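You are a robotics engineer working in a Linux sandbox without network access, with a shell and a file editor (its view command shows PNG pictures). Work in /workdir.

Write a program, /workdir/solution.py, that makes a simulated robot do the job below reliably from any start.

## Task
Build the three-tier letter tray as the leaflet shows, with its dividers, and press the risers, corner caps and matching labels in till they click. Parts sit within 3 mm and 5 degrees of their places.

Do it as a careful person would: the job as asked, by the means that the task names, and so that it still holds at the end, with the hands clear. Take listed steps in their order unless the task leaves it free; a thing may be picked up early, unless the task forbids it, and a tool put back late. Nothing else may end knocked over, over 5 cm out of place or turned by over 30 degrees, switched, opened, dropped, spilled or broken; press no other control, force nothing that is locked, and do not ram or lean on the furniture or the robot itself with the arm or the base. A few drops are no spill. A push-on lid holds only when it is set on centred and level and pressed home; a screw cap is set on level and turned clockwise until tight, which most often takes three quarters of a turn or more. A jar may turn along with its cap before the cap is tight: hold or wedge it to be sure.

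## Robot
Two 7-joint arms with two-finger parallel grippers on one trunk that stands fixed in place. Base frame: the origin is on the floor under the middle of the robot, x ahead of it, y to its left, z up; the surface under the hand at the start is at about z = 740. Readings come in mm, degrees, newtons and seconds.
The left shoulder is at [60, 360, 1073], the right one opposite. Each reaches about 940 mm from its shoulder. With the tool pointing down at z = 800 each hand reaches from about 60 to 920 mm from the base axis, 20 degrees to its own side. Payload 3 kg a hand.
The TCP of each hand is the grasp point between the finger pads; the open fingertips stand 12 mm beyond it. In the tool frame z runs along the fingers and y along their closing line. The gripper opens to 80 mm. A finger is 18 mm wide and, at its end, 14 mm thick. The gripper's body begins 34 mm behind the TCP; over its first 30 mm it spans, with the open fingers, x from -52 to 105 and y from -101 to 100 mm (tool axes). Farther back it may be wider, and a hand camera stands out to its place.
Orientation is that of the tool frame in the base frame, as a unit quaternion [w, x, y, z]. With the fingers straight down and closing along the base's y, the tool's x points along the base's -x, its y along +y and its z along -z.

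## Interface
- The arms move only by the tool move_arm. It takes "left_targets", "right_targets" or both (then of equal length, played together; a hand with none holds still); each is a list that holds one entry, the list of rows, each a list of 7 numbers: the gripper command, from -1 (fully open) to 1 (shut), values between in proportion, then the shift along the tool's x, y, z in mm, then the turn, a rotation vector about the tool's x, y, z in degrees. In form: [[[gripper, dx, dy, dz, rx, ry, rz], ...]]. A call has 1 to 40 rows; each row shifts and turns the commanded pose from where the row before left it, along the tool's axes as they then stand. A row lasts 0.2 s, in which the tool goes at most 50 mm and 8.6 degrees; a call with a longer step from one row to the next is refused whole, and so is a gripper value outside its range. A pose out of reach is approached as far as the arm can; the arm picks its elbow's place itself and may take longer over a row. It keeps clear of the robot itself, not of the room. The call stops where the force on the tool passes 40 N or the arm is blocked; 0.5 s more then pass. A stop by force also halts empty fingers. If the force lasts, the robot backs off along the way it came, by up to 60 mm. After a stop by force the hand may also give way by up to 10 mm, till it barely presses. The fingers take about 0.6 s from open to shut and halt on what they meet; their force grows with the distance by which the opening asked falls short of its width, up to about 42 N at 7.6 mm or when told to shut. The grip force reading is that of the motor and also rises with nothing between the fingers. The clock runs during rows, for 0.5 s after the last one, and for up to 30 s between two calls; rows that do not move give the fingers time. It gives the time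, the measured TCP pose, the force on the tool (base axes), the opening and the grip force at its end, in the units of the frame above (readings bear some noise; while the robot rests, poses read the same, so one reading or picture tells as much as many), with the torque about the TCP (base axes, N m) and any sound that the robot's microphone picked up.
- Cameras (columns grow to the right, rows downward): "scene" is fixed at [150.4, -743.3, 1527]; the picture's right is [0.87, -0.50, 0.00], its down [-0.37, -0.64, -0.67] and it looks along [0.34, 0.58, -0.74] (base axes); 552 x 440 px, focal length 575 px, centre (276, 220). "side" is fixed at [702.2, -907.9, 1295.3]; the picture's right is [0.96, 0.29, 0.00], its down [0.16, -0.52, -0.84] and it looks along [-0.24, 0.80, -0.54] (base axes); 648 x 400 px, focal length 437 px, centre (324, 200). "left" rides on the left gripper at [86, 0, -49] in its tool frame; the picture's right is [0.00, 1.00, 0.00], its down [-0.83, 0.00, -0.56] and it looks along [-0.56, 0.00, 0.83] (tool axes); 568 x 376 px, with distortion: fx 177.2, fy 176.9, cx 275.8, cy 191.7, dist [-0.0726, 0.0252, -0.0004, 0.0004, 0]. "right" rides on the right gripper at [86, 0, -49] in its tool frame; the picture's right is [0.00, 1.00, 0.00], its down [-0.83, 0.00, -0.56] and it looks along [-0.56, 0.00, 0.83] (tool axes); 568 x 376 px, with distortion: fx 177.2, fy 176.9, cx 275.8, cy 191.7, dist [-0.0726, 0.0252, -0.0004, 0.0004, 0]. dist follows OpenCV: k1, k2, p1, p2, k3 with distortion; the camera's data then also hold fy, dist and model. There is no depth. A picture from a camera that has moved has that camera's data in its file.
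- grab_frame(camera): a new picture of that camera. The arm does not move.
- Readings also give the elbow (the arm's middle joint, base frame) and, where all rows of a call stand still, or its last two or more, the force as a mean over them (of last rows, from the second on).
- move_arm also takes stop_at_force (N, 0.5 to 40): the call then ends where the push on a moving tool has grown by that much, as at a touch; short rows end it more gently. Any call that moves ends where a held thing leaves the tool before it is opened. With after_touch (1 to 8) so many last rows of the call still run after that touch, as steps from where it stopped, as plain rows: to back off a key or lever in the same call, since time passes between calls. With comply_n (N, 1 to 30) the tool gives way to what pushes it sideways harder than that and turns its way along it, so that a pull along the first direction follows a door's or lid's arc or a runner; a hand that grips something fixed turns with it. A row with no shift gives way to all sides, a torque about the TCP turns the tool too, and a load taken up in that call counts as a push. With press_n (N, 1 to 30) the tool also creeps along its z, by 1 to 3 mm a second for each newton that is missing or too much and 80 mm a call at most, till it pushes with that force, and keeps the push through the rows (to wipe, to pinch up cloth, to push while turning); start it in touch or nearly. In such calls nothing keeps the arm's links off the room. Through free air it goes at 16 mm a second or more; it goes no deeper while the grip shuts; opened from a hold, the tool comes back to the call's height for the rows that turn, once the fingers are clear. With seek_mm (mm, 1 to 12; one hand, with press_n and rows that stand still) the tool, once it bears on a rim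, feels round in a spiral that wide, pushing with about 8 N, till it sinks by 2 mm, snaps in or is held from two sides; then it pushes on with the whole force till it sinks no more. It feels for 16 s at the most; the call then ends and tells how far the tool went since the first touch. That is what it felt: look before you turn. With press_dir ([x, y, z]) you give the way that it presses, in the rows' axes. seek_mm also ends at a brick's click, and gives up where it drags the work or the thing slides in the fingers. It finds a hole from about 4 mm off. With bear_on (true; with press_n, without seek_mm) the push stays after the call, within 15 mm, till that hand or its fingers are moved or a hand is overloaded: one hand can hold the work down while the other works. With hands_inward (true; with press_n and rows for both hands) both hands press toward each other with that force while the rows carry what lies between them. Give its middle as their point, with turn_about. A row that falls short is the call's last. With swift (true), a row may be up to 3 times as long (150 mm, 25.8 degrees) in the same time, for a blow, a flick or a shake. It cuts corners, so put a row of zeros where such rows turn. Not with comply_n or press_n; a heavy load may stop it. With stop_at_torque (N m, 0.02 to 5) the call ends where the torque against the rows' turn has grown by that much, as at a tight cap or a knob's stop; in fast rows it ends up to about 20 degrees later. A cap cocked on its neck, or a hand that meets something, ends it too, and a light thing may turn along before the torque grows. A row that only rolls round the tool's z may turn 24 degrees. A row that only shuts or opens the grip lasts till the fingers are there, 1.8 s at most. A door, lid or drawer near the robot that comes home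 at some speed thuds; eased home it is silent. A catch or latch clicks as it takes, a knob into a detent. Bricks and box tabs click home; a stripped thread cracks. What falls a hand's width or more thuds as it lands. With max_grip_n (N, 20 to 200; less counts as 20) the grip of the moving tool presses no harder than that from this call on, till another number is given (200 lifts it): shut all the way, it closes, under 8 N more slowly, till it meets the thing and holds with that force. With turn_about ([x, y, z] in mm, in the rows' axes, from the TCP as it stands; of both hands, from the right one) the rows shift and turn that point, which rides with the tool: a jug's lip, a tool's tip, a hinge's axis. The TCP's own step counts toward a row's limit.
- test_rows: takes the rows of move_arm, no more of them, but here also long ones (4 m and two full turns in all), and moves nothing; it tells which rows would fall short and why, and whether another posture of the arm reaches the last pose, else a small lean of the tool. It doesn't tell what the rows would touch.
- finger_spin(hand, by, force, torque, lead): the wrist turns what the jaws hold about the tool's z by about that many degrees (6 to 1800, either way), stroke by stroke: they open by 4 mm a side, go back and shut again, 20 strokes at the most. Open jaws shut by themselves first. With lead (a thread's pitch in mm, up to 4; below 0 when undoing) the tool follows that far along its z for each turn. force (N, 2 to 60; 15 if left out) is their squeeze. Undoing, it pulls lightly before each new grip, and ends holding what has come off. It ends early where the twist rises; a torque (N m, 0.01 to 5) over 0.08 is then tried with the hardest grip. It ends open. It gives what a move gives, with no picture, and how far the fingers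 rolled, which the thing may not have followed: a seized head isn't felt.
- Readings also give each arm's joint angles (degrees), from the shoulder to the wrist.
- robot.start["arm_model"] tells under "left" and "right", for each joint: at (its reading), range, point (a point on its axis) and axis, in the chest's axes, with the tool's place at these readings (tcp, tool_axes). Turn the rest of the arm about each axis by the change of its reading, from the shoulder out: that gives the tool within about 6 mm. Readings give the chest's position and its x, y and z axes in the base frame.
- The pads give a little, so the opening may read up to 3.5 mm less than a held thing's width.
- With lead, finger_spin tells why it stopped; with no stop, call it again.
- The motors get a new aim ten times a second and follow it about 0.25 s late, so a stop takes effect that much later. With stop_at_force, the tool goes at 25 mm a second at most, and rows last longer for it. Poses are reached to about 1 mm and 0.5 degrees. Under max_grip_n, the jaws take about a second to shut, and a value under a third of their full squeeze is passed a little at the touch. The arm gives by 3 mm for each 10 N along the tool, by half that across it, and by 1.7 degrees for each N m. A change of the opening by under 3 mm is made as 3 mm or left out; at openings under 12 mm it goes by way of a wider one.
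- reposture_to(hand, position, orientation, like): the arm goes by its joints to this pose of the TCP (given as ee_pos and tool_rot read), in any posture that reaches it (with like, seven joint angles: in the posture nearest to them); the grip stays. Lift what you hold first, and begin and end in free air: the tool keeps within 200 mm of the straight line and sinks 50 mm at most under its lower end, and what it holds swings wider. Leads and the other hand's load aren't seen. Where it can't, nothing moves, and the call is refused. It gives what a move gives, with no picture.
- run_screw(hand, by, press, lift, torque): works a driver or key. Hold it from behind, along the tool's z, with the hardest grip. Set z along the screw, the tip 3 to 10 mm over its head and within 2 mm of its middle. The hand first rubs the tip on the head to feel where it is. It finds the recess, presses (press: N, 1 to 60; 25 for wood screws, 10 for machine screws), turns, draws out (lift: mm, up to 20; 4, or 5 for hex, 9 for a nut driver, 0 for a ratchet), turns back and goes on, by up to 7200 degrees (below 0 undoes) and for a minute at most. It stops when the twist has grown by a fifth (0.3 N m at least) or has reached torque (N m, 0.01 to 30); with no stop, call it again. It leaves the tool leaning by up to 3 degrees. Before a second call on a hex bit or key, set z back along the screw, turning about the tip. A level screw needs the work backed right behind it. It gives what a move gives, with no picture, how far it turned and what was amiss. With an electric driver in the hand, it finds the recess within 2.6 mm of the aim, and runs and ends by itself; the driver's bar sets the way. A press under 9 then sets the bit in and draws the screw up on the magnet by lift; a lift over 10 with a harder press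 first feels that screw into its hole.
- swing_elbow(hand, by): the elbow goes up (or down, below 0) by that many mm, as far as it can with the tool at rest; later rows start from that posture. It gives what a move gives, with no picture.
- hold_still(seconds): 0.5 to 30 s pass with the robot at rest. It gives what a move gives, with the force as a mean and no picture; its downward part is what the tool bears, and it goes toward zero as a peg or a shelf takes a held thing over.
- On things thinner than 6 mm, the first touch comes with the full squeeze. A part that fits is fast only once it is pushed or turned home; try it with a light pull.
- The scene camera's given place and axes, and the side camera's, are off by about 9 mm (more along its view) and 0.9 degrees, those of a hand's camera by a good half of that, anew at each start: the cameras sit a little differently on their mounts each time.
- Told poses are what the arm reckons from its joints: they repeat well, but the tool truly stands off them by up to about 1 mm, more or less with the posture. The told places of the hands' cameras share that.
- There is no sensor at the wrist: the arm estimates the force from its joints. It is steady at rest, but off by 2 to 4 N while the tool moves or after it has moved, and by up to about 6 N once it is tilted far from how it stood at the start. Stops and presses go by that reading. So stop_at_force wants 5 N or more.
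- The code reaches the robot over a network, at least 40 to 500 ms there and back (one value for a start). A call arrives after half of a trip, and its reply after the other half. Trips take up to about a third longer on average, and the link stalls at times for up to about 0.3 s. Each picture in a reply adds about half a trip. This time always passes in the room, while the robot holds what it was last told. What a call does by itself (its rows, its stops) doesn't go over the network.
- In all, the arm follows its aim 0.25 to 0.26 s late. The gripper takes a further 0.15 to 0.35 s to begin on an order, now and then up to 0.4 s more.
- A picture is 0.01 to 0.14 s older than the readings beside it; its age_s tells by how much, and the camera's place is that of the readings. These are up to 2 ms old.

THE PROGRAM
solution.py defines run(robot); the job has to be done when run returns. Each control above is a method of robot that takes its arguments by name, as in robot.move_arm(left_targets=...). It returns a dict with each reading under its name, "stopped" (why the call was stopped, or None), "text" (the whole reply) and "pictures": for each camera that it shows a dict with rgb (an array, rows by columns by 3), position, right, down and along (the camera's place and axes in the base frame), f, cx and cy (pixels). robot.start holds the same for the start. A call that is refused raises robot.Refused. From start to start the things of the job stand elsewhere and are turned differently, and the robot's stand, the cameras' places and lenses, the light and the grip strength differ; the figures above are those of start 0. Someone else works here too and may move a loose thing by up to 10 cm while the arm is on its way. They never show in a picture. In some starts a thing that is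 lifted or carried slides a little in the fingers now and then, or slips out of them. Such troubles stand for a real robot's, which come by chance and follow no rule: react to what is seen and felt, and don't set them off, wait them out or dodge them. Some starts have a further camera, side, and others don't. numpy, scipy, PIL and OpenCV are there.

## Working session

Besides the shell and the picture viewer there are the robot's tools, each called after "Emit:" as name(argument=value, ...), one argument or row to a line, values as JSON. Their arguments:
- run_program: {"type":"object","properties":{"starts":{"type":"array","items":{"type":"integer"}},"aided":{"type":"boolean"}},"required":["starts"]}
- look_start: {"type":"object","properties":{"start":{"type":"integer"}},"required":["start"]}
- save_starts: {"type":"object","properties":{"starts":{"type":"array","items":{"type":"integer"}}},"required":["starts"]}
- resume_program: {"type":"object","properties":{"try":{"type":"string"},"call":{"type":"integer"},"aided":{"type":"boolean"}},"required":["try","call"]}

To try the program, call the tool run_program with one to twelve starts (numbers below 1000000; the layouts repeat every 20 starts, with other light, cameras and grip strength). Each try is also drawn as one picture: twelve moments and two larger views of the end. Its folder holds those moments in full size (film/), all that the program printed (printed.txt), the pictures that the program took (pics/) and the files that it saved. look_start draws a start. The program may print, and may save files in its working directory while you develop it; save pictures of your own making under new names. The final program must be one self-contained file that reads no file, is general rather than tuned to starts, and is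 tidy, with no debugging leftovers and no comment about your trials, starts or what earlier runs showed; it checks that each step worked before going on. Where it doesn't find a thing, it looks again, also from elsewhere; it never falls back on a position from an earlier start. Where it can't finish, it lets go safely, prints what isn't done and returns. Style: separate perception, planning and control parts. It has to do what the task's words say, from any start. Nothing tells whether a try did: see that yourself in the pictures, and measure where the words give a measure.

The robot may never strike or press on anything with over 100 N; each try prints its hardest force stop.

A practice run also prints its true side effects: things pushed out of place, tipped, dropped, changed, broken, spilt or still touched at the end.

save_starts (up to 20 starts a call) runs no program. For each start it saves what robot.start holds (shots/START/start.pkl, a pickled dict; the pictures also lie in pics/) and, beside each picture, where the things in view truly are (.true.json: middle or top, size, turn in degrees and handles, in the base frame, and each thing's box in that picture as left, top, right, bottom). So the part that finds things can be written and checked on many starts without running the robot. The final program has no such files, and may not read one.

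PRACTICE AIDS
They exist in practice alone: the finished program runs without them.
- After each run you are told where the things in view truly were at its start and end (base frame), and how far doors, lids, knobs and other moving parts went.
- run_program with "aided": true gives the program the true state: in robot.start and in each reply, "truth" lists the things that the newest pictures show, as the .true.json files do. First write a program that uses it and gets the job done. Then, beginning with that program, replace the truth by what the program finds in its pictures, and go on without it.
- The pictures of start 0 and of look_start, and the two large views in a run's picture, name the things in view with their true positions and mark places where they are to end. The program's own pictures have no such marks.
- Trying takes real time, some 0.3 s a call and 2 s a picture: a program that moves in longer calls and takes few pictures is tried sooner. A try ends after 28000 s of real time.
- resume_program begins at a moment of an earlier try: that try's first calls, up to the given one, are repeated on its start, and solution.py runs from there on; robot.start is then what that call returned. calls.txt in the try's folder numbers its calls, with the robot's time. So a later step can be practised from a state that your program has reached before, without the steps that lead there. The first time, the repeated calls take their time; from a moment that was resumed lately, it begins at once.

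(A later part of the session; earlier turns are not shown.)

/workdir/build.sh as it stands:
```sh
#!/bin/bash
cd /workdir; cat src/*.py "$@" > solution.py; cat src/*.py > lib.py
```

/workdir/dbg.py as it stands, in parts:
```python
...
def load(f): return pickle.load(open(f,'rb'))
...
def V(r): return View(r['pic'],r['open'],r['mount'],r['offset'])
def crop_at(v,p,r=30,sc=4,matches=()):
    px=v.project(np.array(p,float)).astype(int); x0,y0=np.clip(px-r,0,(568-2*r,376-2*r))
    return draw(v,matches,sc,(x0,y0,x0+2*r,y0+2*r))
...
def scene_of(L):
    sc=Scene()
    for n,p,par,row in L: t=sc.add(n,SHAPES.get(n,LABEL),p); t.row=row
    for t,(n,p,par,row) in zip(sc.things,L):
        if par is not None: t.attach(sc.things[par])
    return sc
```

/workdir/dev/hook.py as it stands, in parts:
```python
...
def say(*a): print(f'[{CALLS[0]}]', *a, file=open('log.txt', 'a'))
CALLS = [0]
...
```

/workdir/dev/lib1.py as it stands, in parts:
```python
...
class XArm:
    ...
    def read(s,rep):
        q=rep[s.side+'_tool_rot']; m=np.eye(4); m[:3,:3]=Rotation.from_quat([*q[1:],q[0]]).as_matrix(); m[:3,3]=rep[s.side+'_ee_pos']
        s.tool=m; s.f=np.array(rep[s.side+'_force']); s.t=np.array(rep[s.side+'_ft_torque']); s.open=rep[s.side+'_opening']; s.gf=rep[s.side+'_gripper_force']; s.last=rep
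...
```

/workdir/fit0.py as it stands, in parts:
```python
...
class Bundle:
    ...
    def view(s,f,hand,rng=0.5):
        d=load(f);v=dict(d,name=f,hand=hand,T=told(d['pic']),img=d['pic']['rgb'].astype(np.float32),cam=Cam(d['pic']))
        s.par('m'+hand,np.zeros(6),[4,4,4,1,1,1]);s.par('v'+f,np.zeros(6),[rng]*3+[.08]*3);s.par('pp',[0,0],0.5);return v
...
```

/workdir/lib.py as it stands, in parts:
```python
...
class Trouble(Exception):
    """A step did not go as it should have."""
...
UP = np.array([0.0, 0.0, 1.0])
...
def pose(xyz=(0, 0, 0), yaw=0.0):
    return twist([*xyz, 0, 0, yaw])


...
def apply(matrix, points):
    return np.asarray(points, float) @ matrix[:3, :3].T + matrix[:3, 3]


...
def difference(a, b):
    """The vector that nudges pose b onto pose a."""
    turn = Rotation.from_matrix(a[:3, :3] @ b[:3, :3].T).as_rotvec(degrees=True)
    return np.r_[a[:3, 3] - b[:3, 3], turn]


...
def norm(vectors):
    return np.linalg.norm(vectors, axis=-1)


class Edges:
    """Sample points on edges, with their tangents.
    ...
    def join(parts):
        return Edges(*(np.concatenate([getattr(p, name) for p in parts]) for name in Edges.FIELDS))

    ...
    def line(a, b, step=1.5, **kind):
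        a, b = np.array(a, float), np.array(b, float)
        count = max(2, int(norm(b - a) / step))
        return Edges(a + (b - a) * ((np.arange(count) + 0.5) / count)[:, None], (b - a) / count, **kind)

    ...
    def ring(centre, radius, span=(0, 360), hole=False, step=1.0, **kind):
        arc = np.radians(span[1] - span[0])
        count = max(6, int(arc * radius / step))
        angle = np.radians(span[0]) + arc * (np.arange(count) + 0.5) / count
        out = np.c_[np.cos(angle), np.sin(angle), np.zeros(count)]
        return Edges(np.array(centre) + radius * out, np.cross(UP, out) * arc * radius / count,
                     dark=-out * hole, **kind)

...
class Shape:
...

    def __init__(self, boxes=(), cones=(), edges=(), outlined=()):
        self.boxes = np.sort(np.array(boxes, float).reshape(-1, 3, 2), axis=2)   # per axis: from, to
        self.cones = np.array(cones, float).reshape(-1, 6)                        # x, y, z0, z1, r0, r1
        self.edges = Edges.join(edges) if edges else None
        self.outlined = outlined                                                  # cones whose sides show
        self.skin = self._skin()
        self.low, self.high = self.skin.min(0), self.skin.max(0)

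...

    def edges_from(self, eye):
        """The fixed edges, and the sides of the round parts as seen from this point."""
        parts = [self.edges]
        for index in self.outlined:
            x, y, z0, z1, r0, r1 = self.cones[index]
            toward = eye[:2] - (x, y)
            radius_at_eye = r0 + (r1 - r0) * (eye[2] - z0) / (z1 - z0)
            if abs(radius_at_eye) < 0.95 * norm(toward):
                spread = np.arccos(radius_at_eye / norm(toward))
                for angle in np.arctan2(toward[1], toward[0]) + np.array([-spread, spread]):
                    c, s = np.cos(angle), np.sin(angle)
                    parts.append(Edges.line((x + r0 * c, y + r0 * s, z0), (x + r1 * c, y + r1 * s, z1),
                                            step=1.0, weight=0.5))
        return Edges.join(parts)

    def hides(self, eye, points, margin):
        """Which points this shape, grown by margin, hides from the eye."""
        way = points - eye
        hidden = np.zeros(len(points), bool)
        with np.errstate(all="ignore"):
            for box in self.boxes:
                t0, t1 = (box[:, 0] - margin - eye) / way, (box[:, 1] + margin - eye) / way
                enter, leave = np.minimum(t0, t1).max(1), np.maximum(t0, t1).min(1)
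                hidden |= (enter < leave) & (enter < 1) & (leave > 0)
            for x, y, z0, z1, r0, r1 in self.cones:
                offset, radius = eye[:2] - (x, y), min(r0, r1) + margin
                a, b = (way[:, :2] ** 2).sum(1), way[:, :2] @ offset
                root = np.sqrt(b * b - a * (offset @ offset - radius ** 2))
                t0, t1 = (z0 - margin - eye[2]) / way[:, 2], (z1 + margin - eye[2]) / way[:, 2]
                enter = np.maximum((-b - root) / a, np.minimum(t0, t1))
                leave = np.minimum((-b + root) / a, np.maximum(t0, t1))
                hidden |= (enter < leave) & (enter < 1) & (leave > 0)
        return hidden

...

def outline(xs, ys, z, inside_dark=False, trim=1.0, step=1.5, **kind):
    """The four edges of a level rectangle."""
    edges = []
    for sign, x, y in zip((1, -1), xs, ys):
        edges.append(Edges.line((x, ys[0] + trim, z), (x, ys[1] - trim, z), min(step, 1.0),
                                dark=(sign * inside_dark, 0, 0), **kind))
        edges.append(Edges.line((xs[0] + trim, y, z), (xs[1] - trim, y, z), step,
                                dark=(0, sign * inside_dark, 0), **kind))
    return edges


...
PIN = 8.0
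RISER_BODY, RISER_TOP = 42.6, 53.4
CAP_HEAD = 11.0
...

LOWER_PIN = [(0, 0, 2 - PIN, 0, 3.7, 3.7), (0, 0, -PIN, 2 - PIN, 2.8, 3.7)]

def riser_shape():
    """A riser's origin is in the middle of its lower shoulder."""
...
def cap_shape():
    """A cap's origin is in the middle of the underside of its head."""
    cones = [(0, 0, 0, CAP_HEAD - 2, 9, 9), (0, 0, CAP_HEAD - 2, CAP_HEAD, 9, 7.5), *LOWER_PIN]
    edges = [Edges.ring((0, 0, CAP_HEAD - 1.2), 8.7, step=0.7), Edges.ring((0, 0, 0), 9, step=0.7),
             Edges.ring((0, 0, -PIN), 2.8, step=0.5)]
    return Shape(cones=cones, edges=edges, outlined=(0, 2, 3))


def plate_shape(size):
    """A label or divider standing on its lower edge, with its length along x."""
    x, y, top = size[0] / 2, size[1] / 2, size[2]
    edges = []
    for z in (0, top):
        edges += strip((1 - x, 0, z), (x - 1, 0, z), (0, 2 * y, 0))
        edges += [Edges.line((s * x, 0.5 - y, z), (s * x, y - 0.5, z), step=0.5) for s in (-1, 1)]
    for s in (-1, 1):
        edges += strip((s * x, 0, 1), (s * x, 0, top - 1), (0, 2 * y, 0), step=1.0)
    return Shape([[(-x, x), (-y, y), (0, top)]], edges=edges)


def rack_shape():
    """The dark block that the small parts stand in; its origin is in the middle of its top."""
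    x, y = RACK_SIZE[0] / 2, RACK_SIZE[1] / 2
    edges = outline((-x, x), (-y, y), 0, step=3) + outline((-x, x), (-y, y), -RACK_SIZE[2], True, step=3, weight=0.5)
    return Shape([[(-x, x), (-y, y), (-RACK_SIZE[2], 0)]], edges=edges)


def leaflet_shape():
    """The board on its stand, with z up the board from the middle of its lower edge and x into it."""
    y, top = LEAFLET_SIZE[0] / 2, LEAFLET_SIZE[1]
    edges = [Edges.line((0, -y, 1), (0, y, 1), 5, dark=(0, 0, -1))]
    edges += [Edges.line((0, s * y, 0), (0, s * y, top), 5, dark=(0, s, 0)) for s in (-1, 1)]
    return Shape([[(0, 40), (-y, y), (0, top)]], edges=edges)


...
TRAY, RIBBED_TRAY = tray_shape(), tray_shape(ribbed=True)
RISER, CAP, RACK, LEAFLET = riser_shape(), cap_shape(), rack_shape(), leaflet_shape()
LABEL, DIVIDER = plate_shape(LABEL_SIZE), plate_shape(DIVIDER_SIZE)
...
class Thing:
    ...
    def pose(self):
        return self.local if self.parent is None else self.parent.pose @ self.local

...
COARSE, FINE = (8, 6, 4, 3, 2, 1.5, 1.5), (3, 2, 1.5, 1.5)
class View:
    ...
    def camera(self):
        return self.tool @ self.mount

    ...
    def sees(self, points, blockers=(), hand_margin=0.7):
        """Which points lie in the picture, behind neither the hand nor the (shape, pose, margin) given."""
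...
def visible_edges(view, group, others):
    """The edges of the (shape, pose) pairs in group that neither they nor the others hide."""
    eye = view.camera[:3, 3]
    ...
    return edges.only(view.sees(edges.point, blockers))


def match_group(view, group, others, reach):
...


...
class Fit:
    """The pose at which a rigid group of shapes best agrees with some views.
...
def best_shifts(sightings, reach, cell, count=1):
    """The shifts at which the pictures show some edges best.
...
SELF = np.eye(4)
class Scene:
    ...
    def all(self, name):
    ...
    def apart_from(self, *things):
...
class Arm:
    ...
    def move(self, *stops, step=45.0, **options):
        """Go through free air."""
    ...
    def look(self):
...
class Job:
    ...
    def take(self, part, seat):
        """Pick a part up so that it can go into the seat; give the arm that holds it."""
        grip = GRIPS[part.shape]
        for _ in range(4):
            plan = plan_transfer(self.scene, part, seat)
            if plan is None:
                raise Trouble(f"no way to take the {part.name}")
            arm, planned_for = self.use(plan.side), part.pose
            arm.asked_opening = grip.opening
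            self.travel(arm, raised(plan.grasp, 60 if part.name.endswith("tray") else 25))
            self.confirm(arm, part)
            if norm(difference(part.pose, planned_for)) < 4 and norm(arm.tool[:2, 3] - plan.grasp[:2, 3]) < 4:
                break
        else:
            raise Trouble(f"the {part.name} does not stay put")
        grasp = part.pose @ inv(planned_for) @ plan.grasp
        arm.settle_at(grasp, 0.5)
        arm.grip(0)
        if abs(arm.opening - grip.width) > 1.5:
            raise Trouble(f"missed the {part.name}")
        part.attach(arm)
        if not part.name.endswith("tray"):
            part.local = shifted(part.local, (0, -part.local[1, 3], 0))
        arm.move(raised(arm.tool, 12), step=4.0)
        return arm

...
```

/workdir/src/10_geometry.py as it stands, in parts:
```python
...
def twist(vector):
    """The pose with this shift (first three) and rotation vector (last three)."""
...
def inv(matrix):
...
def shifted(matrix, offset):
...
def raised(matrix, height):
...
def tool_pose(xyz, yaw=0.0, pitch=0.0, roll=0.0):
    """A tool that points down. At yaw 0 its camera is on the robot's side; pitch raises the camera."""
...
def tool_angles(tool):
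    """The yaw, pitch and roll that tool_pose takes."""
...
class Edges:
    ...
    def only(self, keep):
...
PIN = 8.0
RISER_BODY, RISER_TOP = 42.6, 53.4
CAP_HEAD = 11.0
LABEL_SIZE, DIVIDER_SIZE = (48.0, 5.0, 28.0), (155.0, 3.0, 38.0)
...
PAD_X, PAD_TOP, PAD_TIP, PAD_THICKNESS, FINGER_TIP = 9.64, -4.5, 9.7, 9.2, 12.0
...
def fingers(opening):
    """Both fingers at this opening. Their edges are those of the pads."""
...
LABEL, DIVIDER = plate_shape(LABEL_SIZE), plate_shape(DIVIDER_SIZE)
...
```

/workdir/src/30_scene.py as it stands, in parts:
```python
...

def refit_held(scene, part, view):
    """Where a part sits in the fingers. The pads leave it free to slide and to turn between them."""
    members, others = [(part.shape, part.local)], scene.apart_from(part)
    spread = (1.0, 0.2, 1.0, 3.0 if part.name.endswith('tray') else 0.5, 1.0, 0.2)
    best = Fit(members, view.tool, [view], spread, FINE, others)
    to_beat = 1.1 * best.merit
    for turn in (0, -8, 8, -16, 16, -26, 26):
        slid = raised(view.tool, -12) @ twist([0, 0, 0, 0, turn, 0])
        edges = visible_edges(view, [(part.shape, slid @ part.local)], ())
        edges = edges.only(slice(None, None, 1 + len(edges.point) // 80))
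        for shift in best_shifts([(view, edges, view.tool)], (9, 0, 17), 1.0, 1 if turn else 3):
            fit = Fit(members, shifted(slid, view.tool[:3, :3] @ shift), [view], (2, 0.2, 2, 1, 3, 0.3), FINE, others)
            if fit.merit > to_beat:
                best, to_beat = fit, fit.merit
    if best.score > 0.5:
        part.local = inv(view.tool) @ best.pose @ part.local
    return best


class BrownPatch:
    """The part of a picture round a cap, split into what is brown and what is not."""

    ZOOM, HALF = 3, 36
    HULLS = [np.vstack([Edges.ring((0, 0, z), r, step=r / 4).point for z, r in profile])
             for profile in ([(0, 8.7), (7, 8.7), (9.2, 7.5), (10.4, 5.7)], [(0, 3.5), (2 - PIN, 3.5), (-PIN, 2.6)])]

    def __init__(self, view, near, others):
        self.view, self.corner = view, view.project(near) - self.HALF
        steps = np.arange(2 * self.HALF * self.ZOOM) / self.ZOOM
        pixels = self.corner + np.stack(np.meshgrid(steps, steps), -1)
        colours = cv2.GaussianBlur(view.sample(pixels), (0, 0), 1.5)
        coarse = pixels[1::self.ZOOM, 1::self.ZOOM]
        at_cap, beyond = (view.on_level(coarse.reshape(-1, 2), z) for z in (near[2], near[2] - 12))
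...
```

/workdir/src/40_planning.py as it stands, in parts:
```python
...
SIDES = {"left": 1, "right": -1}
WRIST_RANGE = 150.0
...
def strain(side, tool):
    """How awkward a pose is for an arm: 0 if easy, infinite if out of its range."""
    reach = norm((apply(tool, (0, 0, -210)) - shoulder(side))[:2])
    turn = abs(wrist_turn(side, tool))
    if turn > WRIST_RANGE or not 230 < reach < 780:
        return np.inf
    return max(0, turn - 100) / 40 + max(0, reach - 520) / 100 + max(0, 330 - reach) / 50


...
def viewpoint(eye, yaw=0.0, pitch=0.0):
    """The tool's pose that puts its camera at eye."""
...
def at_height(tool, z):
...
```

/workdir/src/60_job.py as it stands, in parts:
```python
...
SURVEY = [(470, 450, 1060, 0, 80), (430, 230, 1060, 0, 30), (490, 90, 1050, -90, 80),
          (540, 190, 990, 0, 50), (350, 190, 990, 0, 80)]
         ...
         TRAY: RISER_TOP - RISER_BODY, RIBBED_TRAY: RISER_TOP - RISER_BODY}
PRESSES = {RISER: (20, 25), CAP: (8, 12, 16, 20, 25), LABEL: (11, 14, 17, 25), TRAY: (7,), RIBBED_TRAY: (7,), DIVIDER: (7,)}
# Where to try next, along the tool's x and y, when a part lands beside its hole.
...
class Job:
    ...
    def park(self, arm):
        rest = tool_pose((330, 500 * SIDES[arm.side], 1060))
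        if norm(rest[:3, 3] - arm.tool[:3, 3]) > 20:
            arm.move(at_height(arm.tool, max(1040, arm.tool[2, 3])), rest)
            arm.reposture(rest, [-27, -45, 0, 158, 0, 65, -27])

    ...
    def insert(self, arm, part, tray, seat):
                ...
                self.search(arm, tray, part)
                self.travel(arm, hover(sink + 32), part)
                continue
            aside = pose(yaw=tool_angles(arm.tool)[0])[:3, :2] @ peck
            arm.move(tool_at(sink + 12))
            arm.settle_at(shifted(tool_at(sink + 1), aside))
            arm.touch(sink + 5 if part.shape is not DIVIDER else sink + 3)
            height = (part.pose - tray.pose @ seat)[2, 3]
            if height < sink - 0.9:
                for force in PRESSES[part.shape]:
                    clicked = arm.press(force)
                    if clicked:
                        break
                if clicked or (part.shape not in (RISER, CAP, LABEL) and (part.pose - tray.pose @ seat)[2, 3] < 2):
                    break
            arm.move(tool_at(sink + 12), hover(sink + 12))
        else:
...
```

View /workdir/v/a.png

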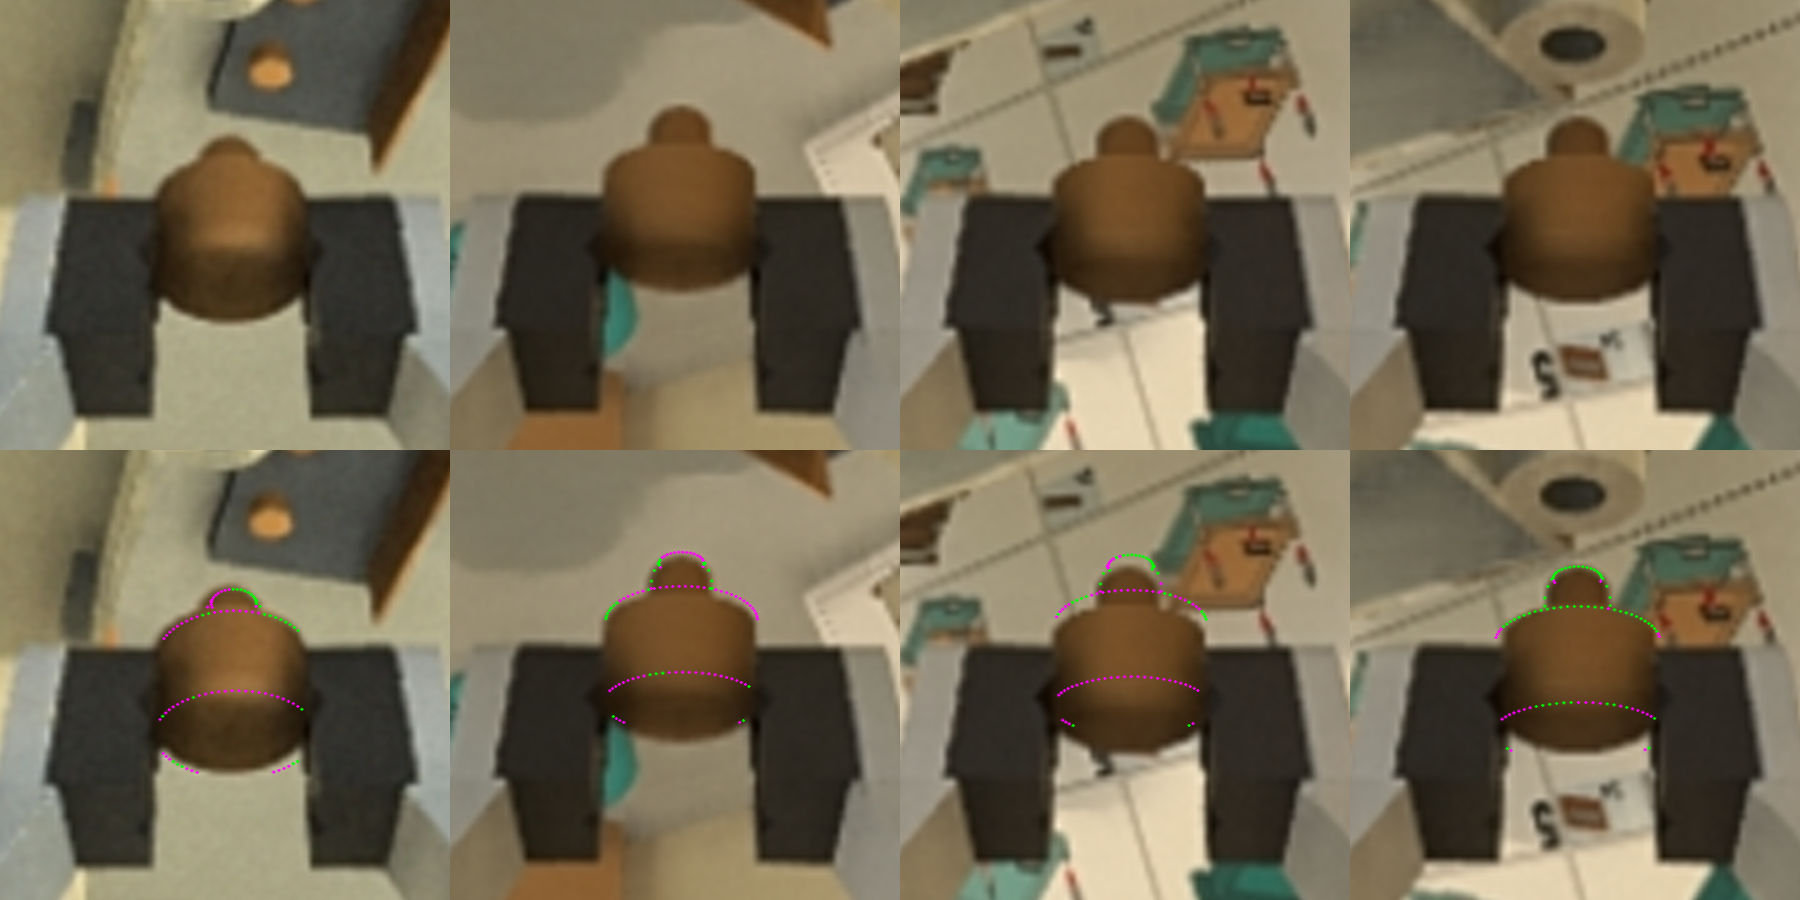

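```bash
cd /workdir && python - <<'EOF'
p='src/10_geometry.py'; s=open(p).read()
a=s.index("    def edges_from(self, eye):"); b=s.index("    def hides(self")
s=s[:a]+'''    def edges_from(self, eye):
        return self.edges

'''+s[b:]
s=s.replace("def __init__(self, boxes=(), cones=(), edges=(), outlined=()):","def __init__(self, boxes=(), cones=(), edges=()):")
s=s.replace("        self.outlined = outlined                                                  # cones whose sides show\n","")
s=s.replace('''def outline(xs''','''class Turned(Shape):
    """A part that is round about its z axis. Its profile lists (z, radius) from the bottom up."""

    def __init__(self, *profile):
        super().__init__(cones=[(0, 0, z0, z1, r0, r1) for (z0, r0), (z1, r1) in zip(profile, profile[1:]) if z1 > z0])
        self.profile = np.array([(profile[0][0], 0), *profile, (profile[-1][0], 0)], float)

    def edges_from(self, eye):
        """Its outline as seen from this point, and its sharp rims."""
        (z, r), (dz, dr) = self.profile.T, np.diff(self.profile, axis=0).T
        toward = np.degrees(np.arctan2(eye[1], eye[0]))
        limit = (dz * r[:-1] + dr * (eye[2] - z[:-1])) / (dz * norm(eye[:2]) + 1e-9)
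        facing = np.degrees(np.arccos(np.clip(limit, -1, 1)))        # how far round each face is seen
        bends = np.diff(np.degrees(np.arctan2(dz, dr)))
        parts = []
        for k, side in itertools.product(range(len(dz)), (-1, 1)):
            if 0 < facing[k] < 180:
                out = pose(yaw=toward + side * facing[k])[:3, 0]
                parts.append(Edges.line(r[k] * out + z[k] * UP, r[k + 1] * out + z[k + 1] * UP, 1.0, weight=0.7))
            if k and bends[k - 1] > 0:
                least, most = sorted(facing[k - 1:k + 1])
                span = toward + side * np.array([least * (bends[k - 1] < 60), most])
                if abs(span[1] - span[0]) > 3:
                    parts.append(Edges.ring(z[k] * UP, r[k], sorted(span), step=0.7))
        return Edges.join(parts)


def outline(xs''')
a=s.index("LOWER_PIN = "); b=s.index("def plate_shape")
s=s[:a]+s[b:]
s=s.replace("RISER, CAP, RACK, LEAFLET = riser_shape(), cap_shape(), rack_shape(), leaflet_shape()","""RACK, LEAFLET = rack_shape(), leaflet_shape()
# A riser's or a cap's origin is in the middle of the shoulder over its lower pin.
LOWER_PIN = [(-PIN, 2.8), (2 - PIN, 3.7), (0, 3.7)]
RISER = Turned(*LOWER_PIN, (0, 7), (RISER_BODY, 7), (RISER_BODY, 3.7), (RISER_TOP - 4.6, 3.7), (RISER_TOP, 1.5))
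CAP = Turned(*LOWER_PIN, (0, 8.9), (7.0, 8.9), (9.4, 7.8), (CAP_HEAD, 5.5))""")
s=s.replace("count = max(6, int(arc * radius / step))","count = max(2, int(np.ceil(arc * radius / step)))")
open(p,'w').write(s)
EOF
./build.sh; cat > t17.py <<'EOF'
# calibrate cap profile on close views of caps in racks/seated/held
import sys,glob
from dbg import *
import lib
from scipy.optimize import minimize
data=[]
for f in sorted(glob.glob('runs/018_start0/v0[0-5]*.pkl'))+sorted(glob.glob('runs/015_start[23]/v*.pkl'))+sorted(glob.glob('runs/013_start7/v*.pkl')):
    r=load(f)
    if not r['scene'] or r['call']>525: continue
    v=V(r); sc=scene_of(r['scene'])
    for t in sc.all('cap'):
        d=norm(t.pose[:3,3]-v.camera[:3,3])
        held=norm(t.pose[:3,3]-v.tool[:3,3])<20 and v.fingers is not None and r['open']<18
        if d<135 and (t.parent is not None or held) and v.sees(apply(t.pose,CAP.skin)).mean()>(0.5 if held else 0.95):
            data.append([v,t.pose,[(s,p) for s,p in sc.apart_from(t)if norm(p[:3,3]-t.pose[:3,3])<200],held,f])
print(len(data),sum(d[3] for d in data))
def mk(p): return Turned((-p[6],p[0]),(p[7]-p[6],p[1]),(0,p[1]),(0,p[2]),(p[3],p[2]),(p[3]+.707*(p[4]-p[3]),p[2]-.293*p[5]),(p[4],p[2]-p[5]))
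p=np.array([2.8,3.7,8.9,7,11,3.4,8,2])
for it in range(3):
    sh=mk(p); fits=[Fit([(sh,SELF)],d[1],[d[0]],(1,1,1,.3,.3,.1),FINE,d[2]) for d in data]
    print(p,np.mean([f.score for f in fits]),np.mean([difference(f.pose,d[1])[:3] for f,d in zip(fits,data)],0))
    # linear solve incl. pose nuisance
    def res(p,poses):
        sh=mk(p); tot=0
        for d,w in zip(data,poses):
            m=match_group(d[0],[(sh,w)],d[2],1.5); tot+=(m.weight*np.exp(-(m.offset/.6)**2)).sum()/max(m.share.sum(),1)
        return -tot/len(data)
    poses=[f.pose for f in fits]
    for k in range(8):
        c=[(res(p+np.eye(8)[k]*s,poses),s) for s in (-.5,-.2,0,.2,.5)]; p=p+np.eye(8)[k]*min(c)[1]
print(p)
sh=mk(p); ims=[]
for d in data[::max(1,len(data)//12)][:9]+[d for d in data if d[3]][:3]:
    f=Fit([(sh,SELF)],d[1],[d[0]],(1,1,1,.3,.3,.1),FINE,d[2]); ims.append(crop_at(d[0],apply(f.pose,(0,0,3)),32,5,f.matches))
ims+=[ims[0]*0]*(12-len(ims))
cv2.imwrite('v/a.png',np.vstack([np.hstack(ims[i:i+4]) for i in (0,4,8)]))
EOF
time python t17.py
```

```text
17 5
[ 2.8  3.7  8.9  7.  11.   3.4  8.   2. ] 0.9274734558241553 [-0.4   0.35  1.66]
[ 2.8  3.9  8.9  7.2 11.   3.4  8.   2. ] 0.9300299132468279 [-0.37  0.33  1.57]
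[ 2.8  3.9  8.9  7.4 11.   3.4  8.   2. ] 0.9446762775019822 [-0.35  0.26  1.46]
[ 2.8  3.9  8.9  7.6 11.   3.4  8.   2. ]
real	0m8.697s
user	0m8.462s
sys	0m0.285s
```

View /workdir/v/a.png

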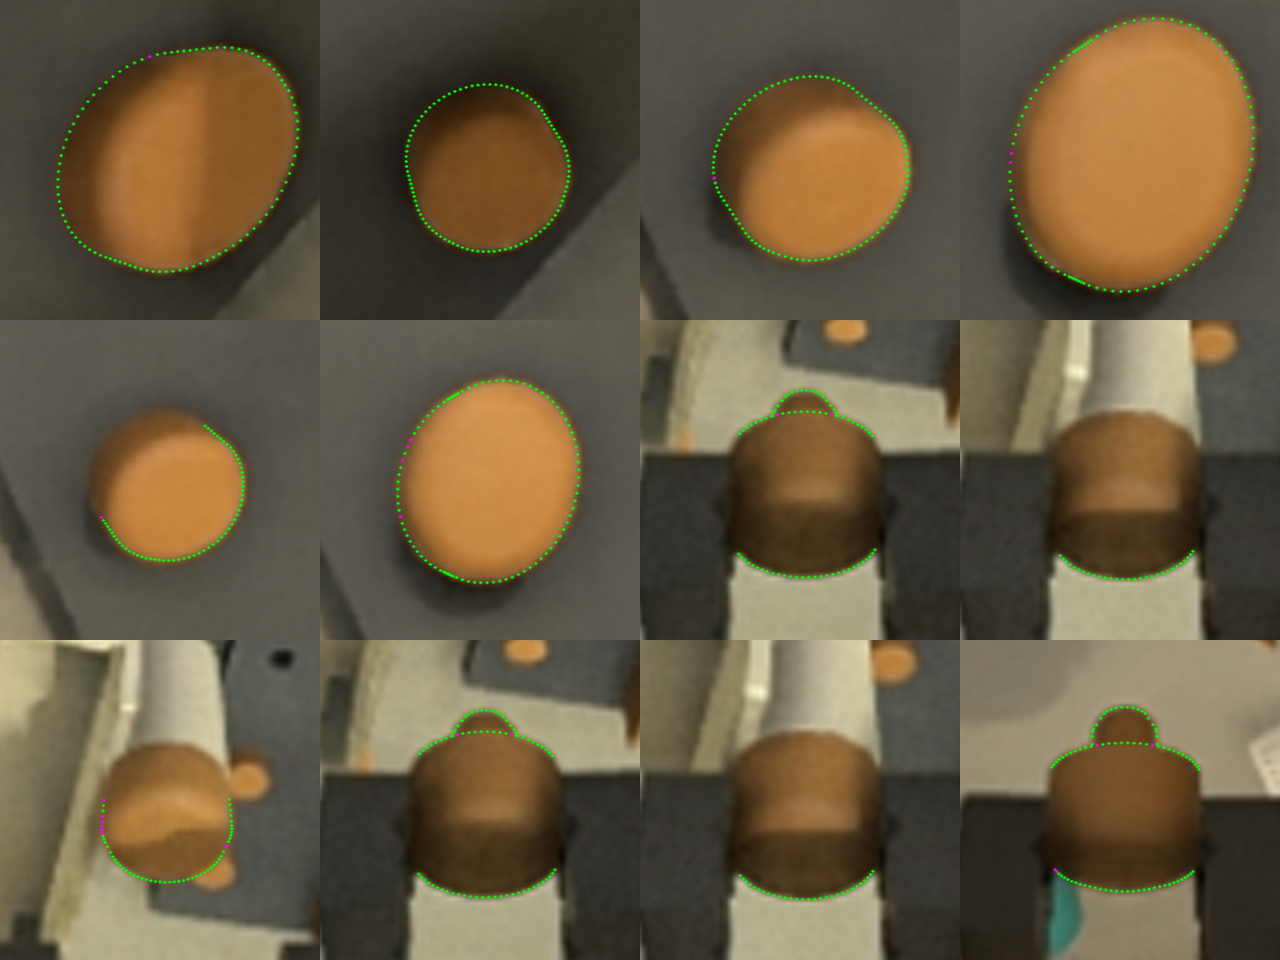

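```bash
cd /workdir && sed -i 's/p=np.array(\[2.8,3.7,8.9,7,11,3.4,8,2\])/p=np.array([2.9,3.85,9,9,12,3,8,2])/; s/(1,1,1,.3,.3,.1),FINE,d\[2\]) for d in data/(1,1,.6,.3,.3,.1),FINE,d[2]) for d in data/; s/range(3):/range(5):/' t17.py && python t17.py
```

```text
17 5
[ 2.9   3.85  9.    9.   12.    3.    8.    2.  ] 0.9541716996959896 [ 0.2   0.03 -0.37]
[ 2.7   4.05  9.    9.   12.    3.2   8.    2.  ] 0.9764975355917189 [ 0.12 -0.02 -0.36]
[ 2.7   4.05  9.    9.   12.    3.2   8.    2.  ] 0.9764975355917189 [ 0.12 -0.02 -0.36]
[ 2.7   4.05  9.    9.   12.    3.2   8.    2.  ] 0.9764975355917189 [ 0.12 -0.02 -0.36]
[ 2.7   4.05  9.    9.   12.    3.2   8.    2.  ] 0.9764975355917189 [ 0.12 -0.02 -0.36]
[ 2.7   4.05  9.    9.   12.    3.2   8.    2.  ]
```

```bash
cd /workdir && python - <<'EOF'
p='src/10_geometry.py'; s=open(p).read()
s=s.replace("CAP_HEAD = 11.0","CAP_HEAD = 12.0").replace("(0, 8.9), (7.0, 8.9), (9.4, 7.8), (CAP_HEAD, 5.5))","(0, 9), (CAP_HEAD - 3, 9), (CAP_HEAD - 0.9, 8.1), (CAP_HEAD, 5.9))")
s=s.replace("LOWER_PIN = [(-PIN, 2.8), (2 - PIN, 3.7), (0, 3.7)]","LOWER_PIN = [(-PIN, 2.8), (2 - PIN, 3.9), (0, 3.9)]")
open(p,'w').write(s)
s=open('t17.py').read()
s=s.replace("sc.all('cap')","sc.all('riser')").replace("CAP.skin","RISER.skin").replace("d<135","d<115").replace("r['open']<18","r['open']<14")
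a=s.index("def mk"); b=s.index("for it in")
s=s[:a]+"data=[d for d in data if d[3]][::2][:14]+[d for d in data if not d[3]][::5][:16]\ndef mk(p): return Turned((-p[0],p[1]),(p[2]-p[0],p[3]),(0,p[3]),(0,p[4]),(p[5],p[4]),(p[5],p[6]),(p[7]-p[8],p[6]),(p[7],p[9]))\np=np.array([8,2.8,2,3.9,7,42.6,3.7,53.4,4.6,1.5])\n"+s[b:]
s=s.replace("range(8)","range(10)").replace("np.eye(8)","np.eye(10)").replace("apply(f.pose,(0,0,3)),32,5","apply(f.pose,(0,0,22)),80,2").replace("range(5):","range(4):")
open('t18.py','w').write(s)
EOF
./build.sh; python t18.py
```

```text
19 0
[ 8.   2.8  2.   3.9  7.  42.6  3.7 53.4  4.6  1.5] 0.6823856332908972 [-0.5   0.04 -0.05]
[ 7.5  2.3  1.5  3.4  7.  42.6  3.7 53.6  5.1  1.5] 0.6857727852913329 [-0.41 -0.03 -0.14]
[ 7.   1.8  1.   2.9  7.  42.6  3.7 53.6  4.9  1.5] 0.6921688540914291 [-0.4  -0.04 -0.17]
[ 6.5  1.3  0.5  2.4  7.  42.6  3.7 53.6  4.9  1.5] 0.6921688540914291 [-0.4  -0.04 -0.17]
[ 6.   0.8  0.   1.9  7.  42.6  3.7 53.6  4.9  1.5]
```

```bash
cd /workdir && sed -i 's/v.tool\[:3,3\])<20/v.tool[:3,3])<35/; s/d<115 and/(d<115 or held) and/; s/(0.5 if held/(0.4 if held/; s/held=norm/held=t.parent is None and r["by"]=="insert" and norm/' t18.py && python t18.py
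```

```text
41 22
[ 8.   2.8  2.   3.9  7.  42.6  3.7 53.4  4.6  1.5] 0.8214329265715103 [-0.16 -0.24 -0.02]
[ 8.   2.8  2.   3.9  7.  42.6  3.7 53.6  5.1  1.5] 0.8273071501259596 [-0.14 -0.26 -0.06]
[ 8.   2.8  2.   3.9  7.  42.6  3.7 53.6  5.1  1.5] 0.8273071501259596 [-0.14 -0.26 -0.06]
[ 8.   2.8  2.   3.9  7.  42.6  3.7 53.6  5.1  1.5] 0.8273071501259596 [-0.14 -0.26 -0.06]
[ 8.   2.8  2.   3.9  7.  42.6  3.7 53.6  5.1  1.5]
```

View /workdir/v/a.png

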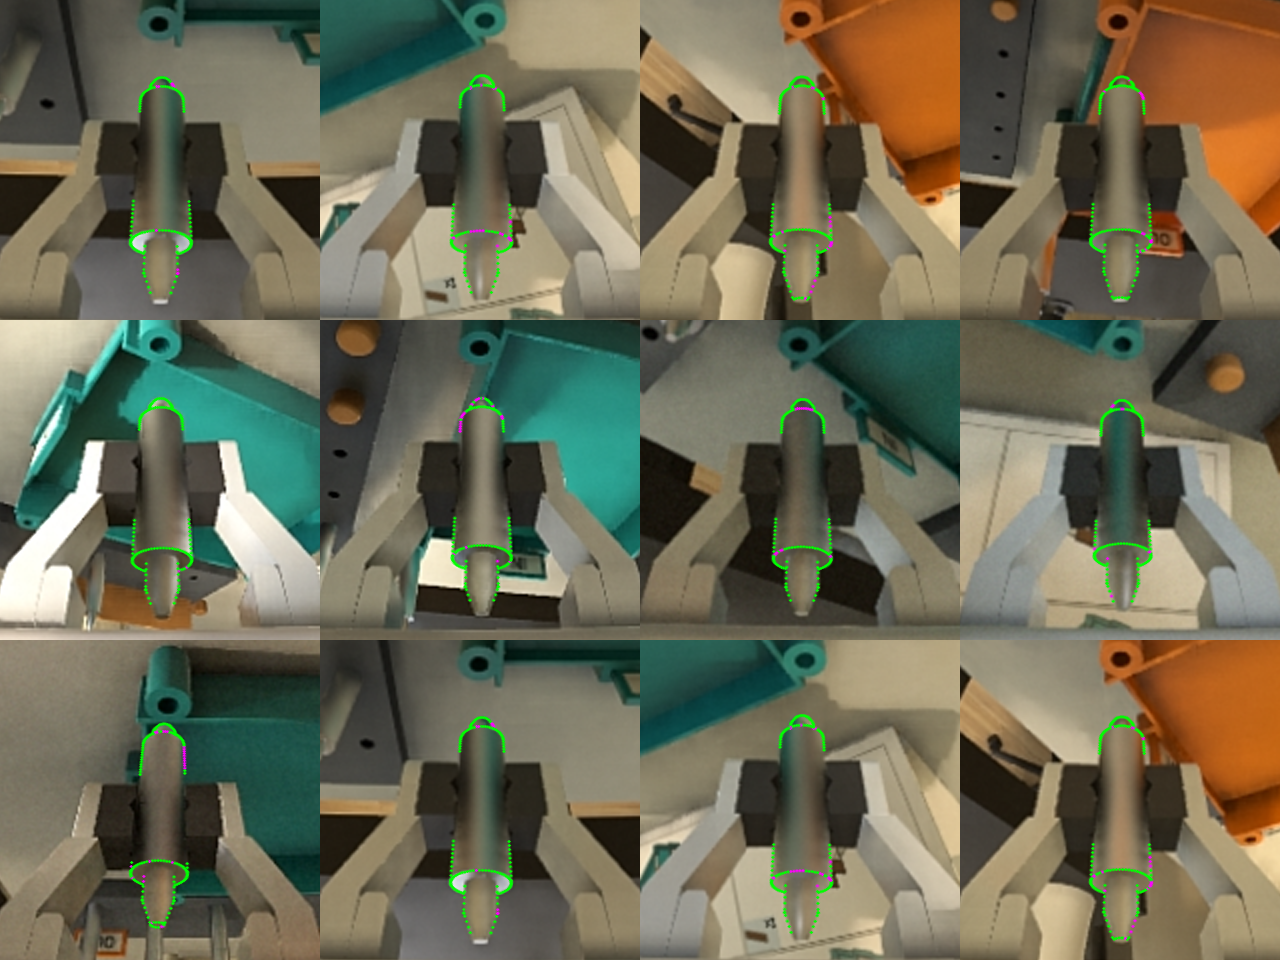

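```bash
cd /workdir && python - <<'EOF'
p='src/10_geometry.py'; s=open(p).read()
s=s.replace("42.6, 53.4","42.6, 53.6").replace("RISER_TOP - 4.6","RISER_TOP - 5")
open(p,'w').write(s)
p='src/30_scene.py'; s=open(p).read()
a=s.index("def refit_held"); b=s.index("class BrownPatch")
s=s[:a]+'''def between_pads(shape, held):
    local = apply(held, shape.skin)
    return ((np.abs(local[:, :2]) < (PAD_X + 2, 30)).all(1) & (local[:, 2] < PAD_TIP)).any()


def refit_held(scene, part, view):
    """Where a part sits in the fingers. The pads leave it free to slide down and to turn between them."""
    members, others = [(part.shape, part.local)], scene.apart_from(part)
    sag = 3.0 if part.name.endswith("tray") else 0.5
    best = Fit(members, view.tool, [view], (1.0, 0.2, 1.0, sag, 1.0, 0.2), FINE, others)
    to_beat = 1.15 * best.merit
    plumb = tool_pose(view.tool[:3, 3], tool_angles(view.tool)[0])
    for turn in (0, -6, 6, -12, 12, -20, 20, -30, 30) * bool(best.score < 0.8):
        slid = raised(view.tool, -18) @ twist([0, 0, 0, 0, turn, 0])
        edges = visible_edges(view, [(part.shape, slid @ part.local)], ())
        edges = edges.only(slice(None, None, 1 + len(edges.point) // 80))
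        for shift in best_shifts([(view, edges, plumb)], (3, 0, 22), 1.0, 2 if turn else 4):
            guess = shifted(slid, plumb[:3, :3] @ shift)
            if between_pads(part.shape, inv(view.tool) @ guess @ part.local):
                fit = Fit(members, guess, [view], (1.5, 0.2, 2, sag, 3, 0.3), FINE, others)
                if fit.merit > to_beat:
                    best, to_beat = fit, fit.merit
    if best.score > 0.55:
        part.local = inv(view.tool) @ best.pose @ part.local
    return best


'''+s[b:]
s=s.replace("[(0, 8.7), (7, 8.7), (9.2, 7.5), (10.4, 5.7)]","[(0, 8.7), (8.5, 8.7), (10.7, 7.7), (11.6, 5.7)]")
open(p,'w').write(s)
p='src/40_planning.py'; s=open(p).read()
s=s.replace("    if turn > WRIST_RANGE or not 230 < reach < 780:","    across = -tool[1, 3] * SIDES[side]\n    if turn > WRIST_RANGE or not 230 < reach < 780 or across > 300:")
s=s.replace("max(0, 330 - reach) / 50","max(0, 330 - reach) / 50 + max(0, across - 100) / 50")
open(p,'w').write(s)
p='src/60_job.py'; s=open(p).read()
s=s.replace("rest = tool_pose((330, 500 * SIDES[arm.side], 1060))","rest = tool_pose((300, 620 * SIDES[arm.side], 1060), 45 * SIDES[arm.side])")
s=s.replace("[-27, -45, 0, 158, 0, 65, -27]","[-47, -35, 0, 152, 0, 65, 0]")
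s=s.replace("RISER: (20, 25), CAP: (8, 12, 16, 20, 25), LABEL: (11, 14, 17, 25)","RISER: (20, 26), CAP: (12, 20), LABEL: (15, 20, 26)")
s=s.replace("            if height < sink - 0.9:","            if height < -2.5:\n                raise Trouble('no touch')\n            if height < sink - 0.9:")
open(p,'w').write(s)
EOF
cat > dev/stats.py <<'EOF'

_fit_in3 = Job.fit_in
def _fit_in4(self, parts, tray, seat):
    if parts and parts[0].shape is CAP: parts = [p for p in parts if p.parent is not None] 
    if not parts: return
    try:
        return _fit_in3(self, parts, tray, seat)
    except Trouble as t:
        say('TROUBLE', parts[0].name, t); print('TROUBLE', CALLS[0], parts[0].name, str(t)[:100])
        for arm in self.arms.values():
            for p in self.scene.things[:]:
                if p.parent is arm:
                    if arm.opening > 1.5 or 'left the tool' not in str(t) and arm.opening > 1.5: raise
                    self.scene.things.remove(p)
                    arm.asked_opening = 80
                    arm.move(at_height(arm.tool, 1040))
                    here = arm.tool[:3, 3].copy()
                    for x, y, z, yaw, arm.asked_opening in SURVEY:
                        eye = viewpoint((x, y * SIDES[arm.side], max(z, 1040)), yaw * SIDES[arm.side], 20); arm.move(eye); arm.move(eye); arm.look()
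                    if p.name.endswith('tray'): raise
Job.fit_in = _fit_in4
EOF
./build.sh dev/hook.py dev/stats.py; python -c "import solution"
```

```text
(no output)
```

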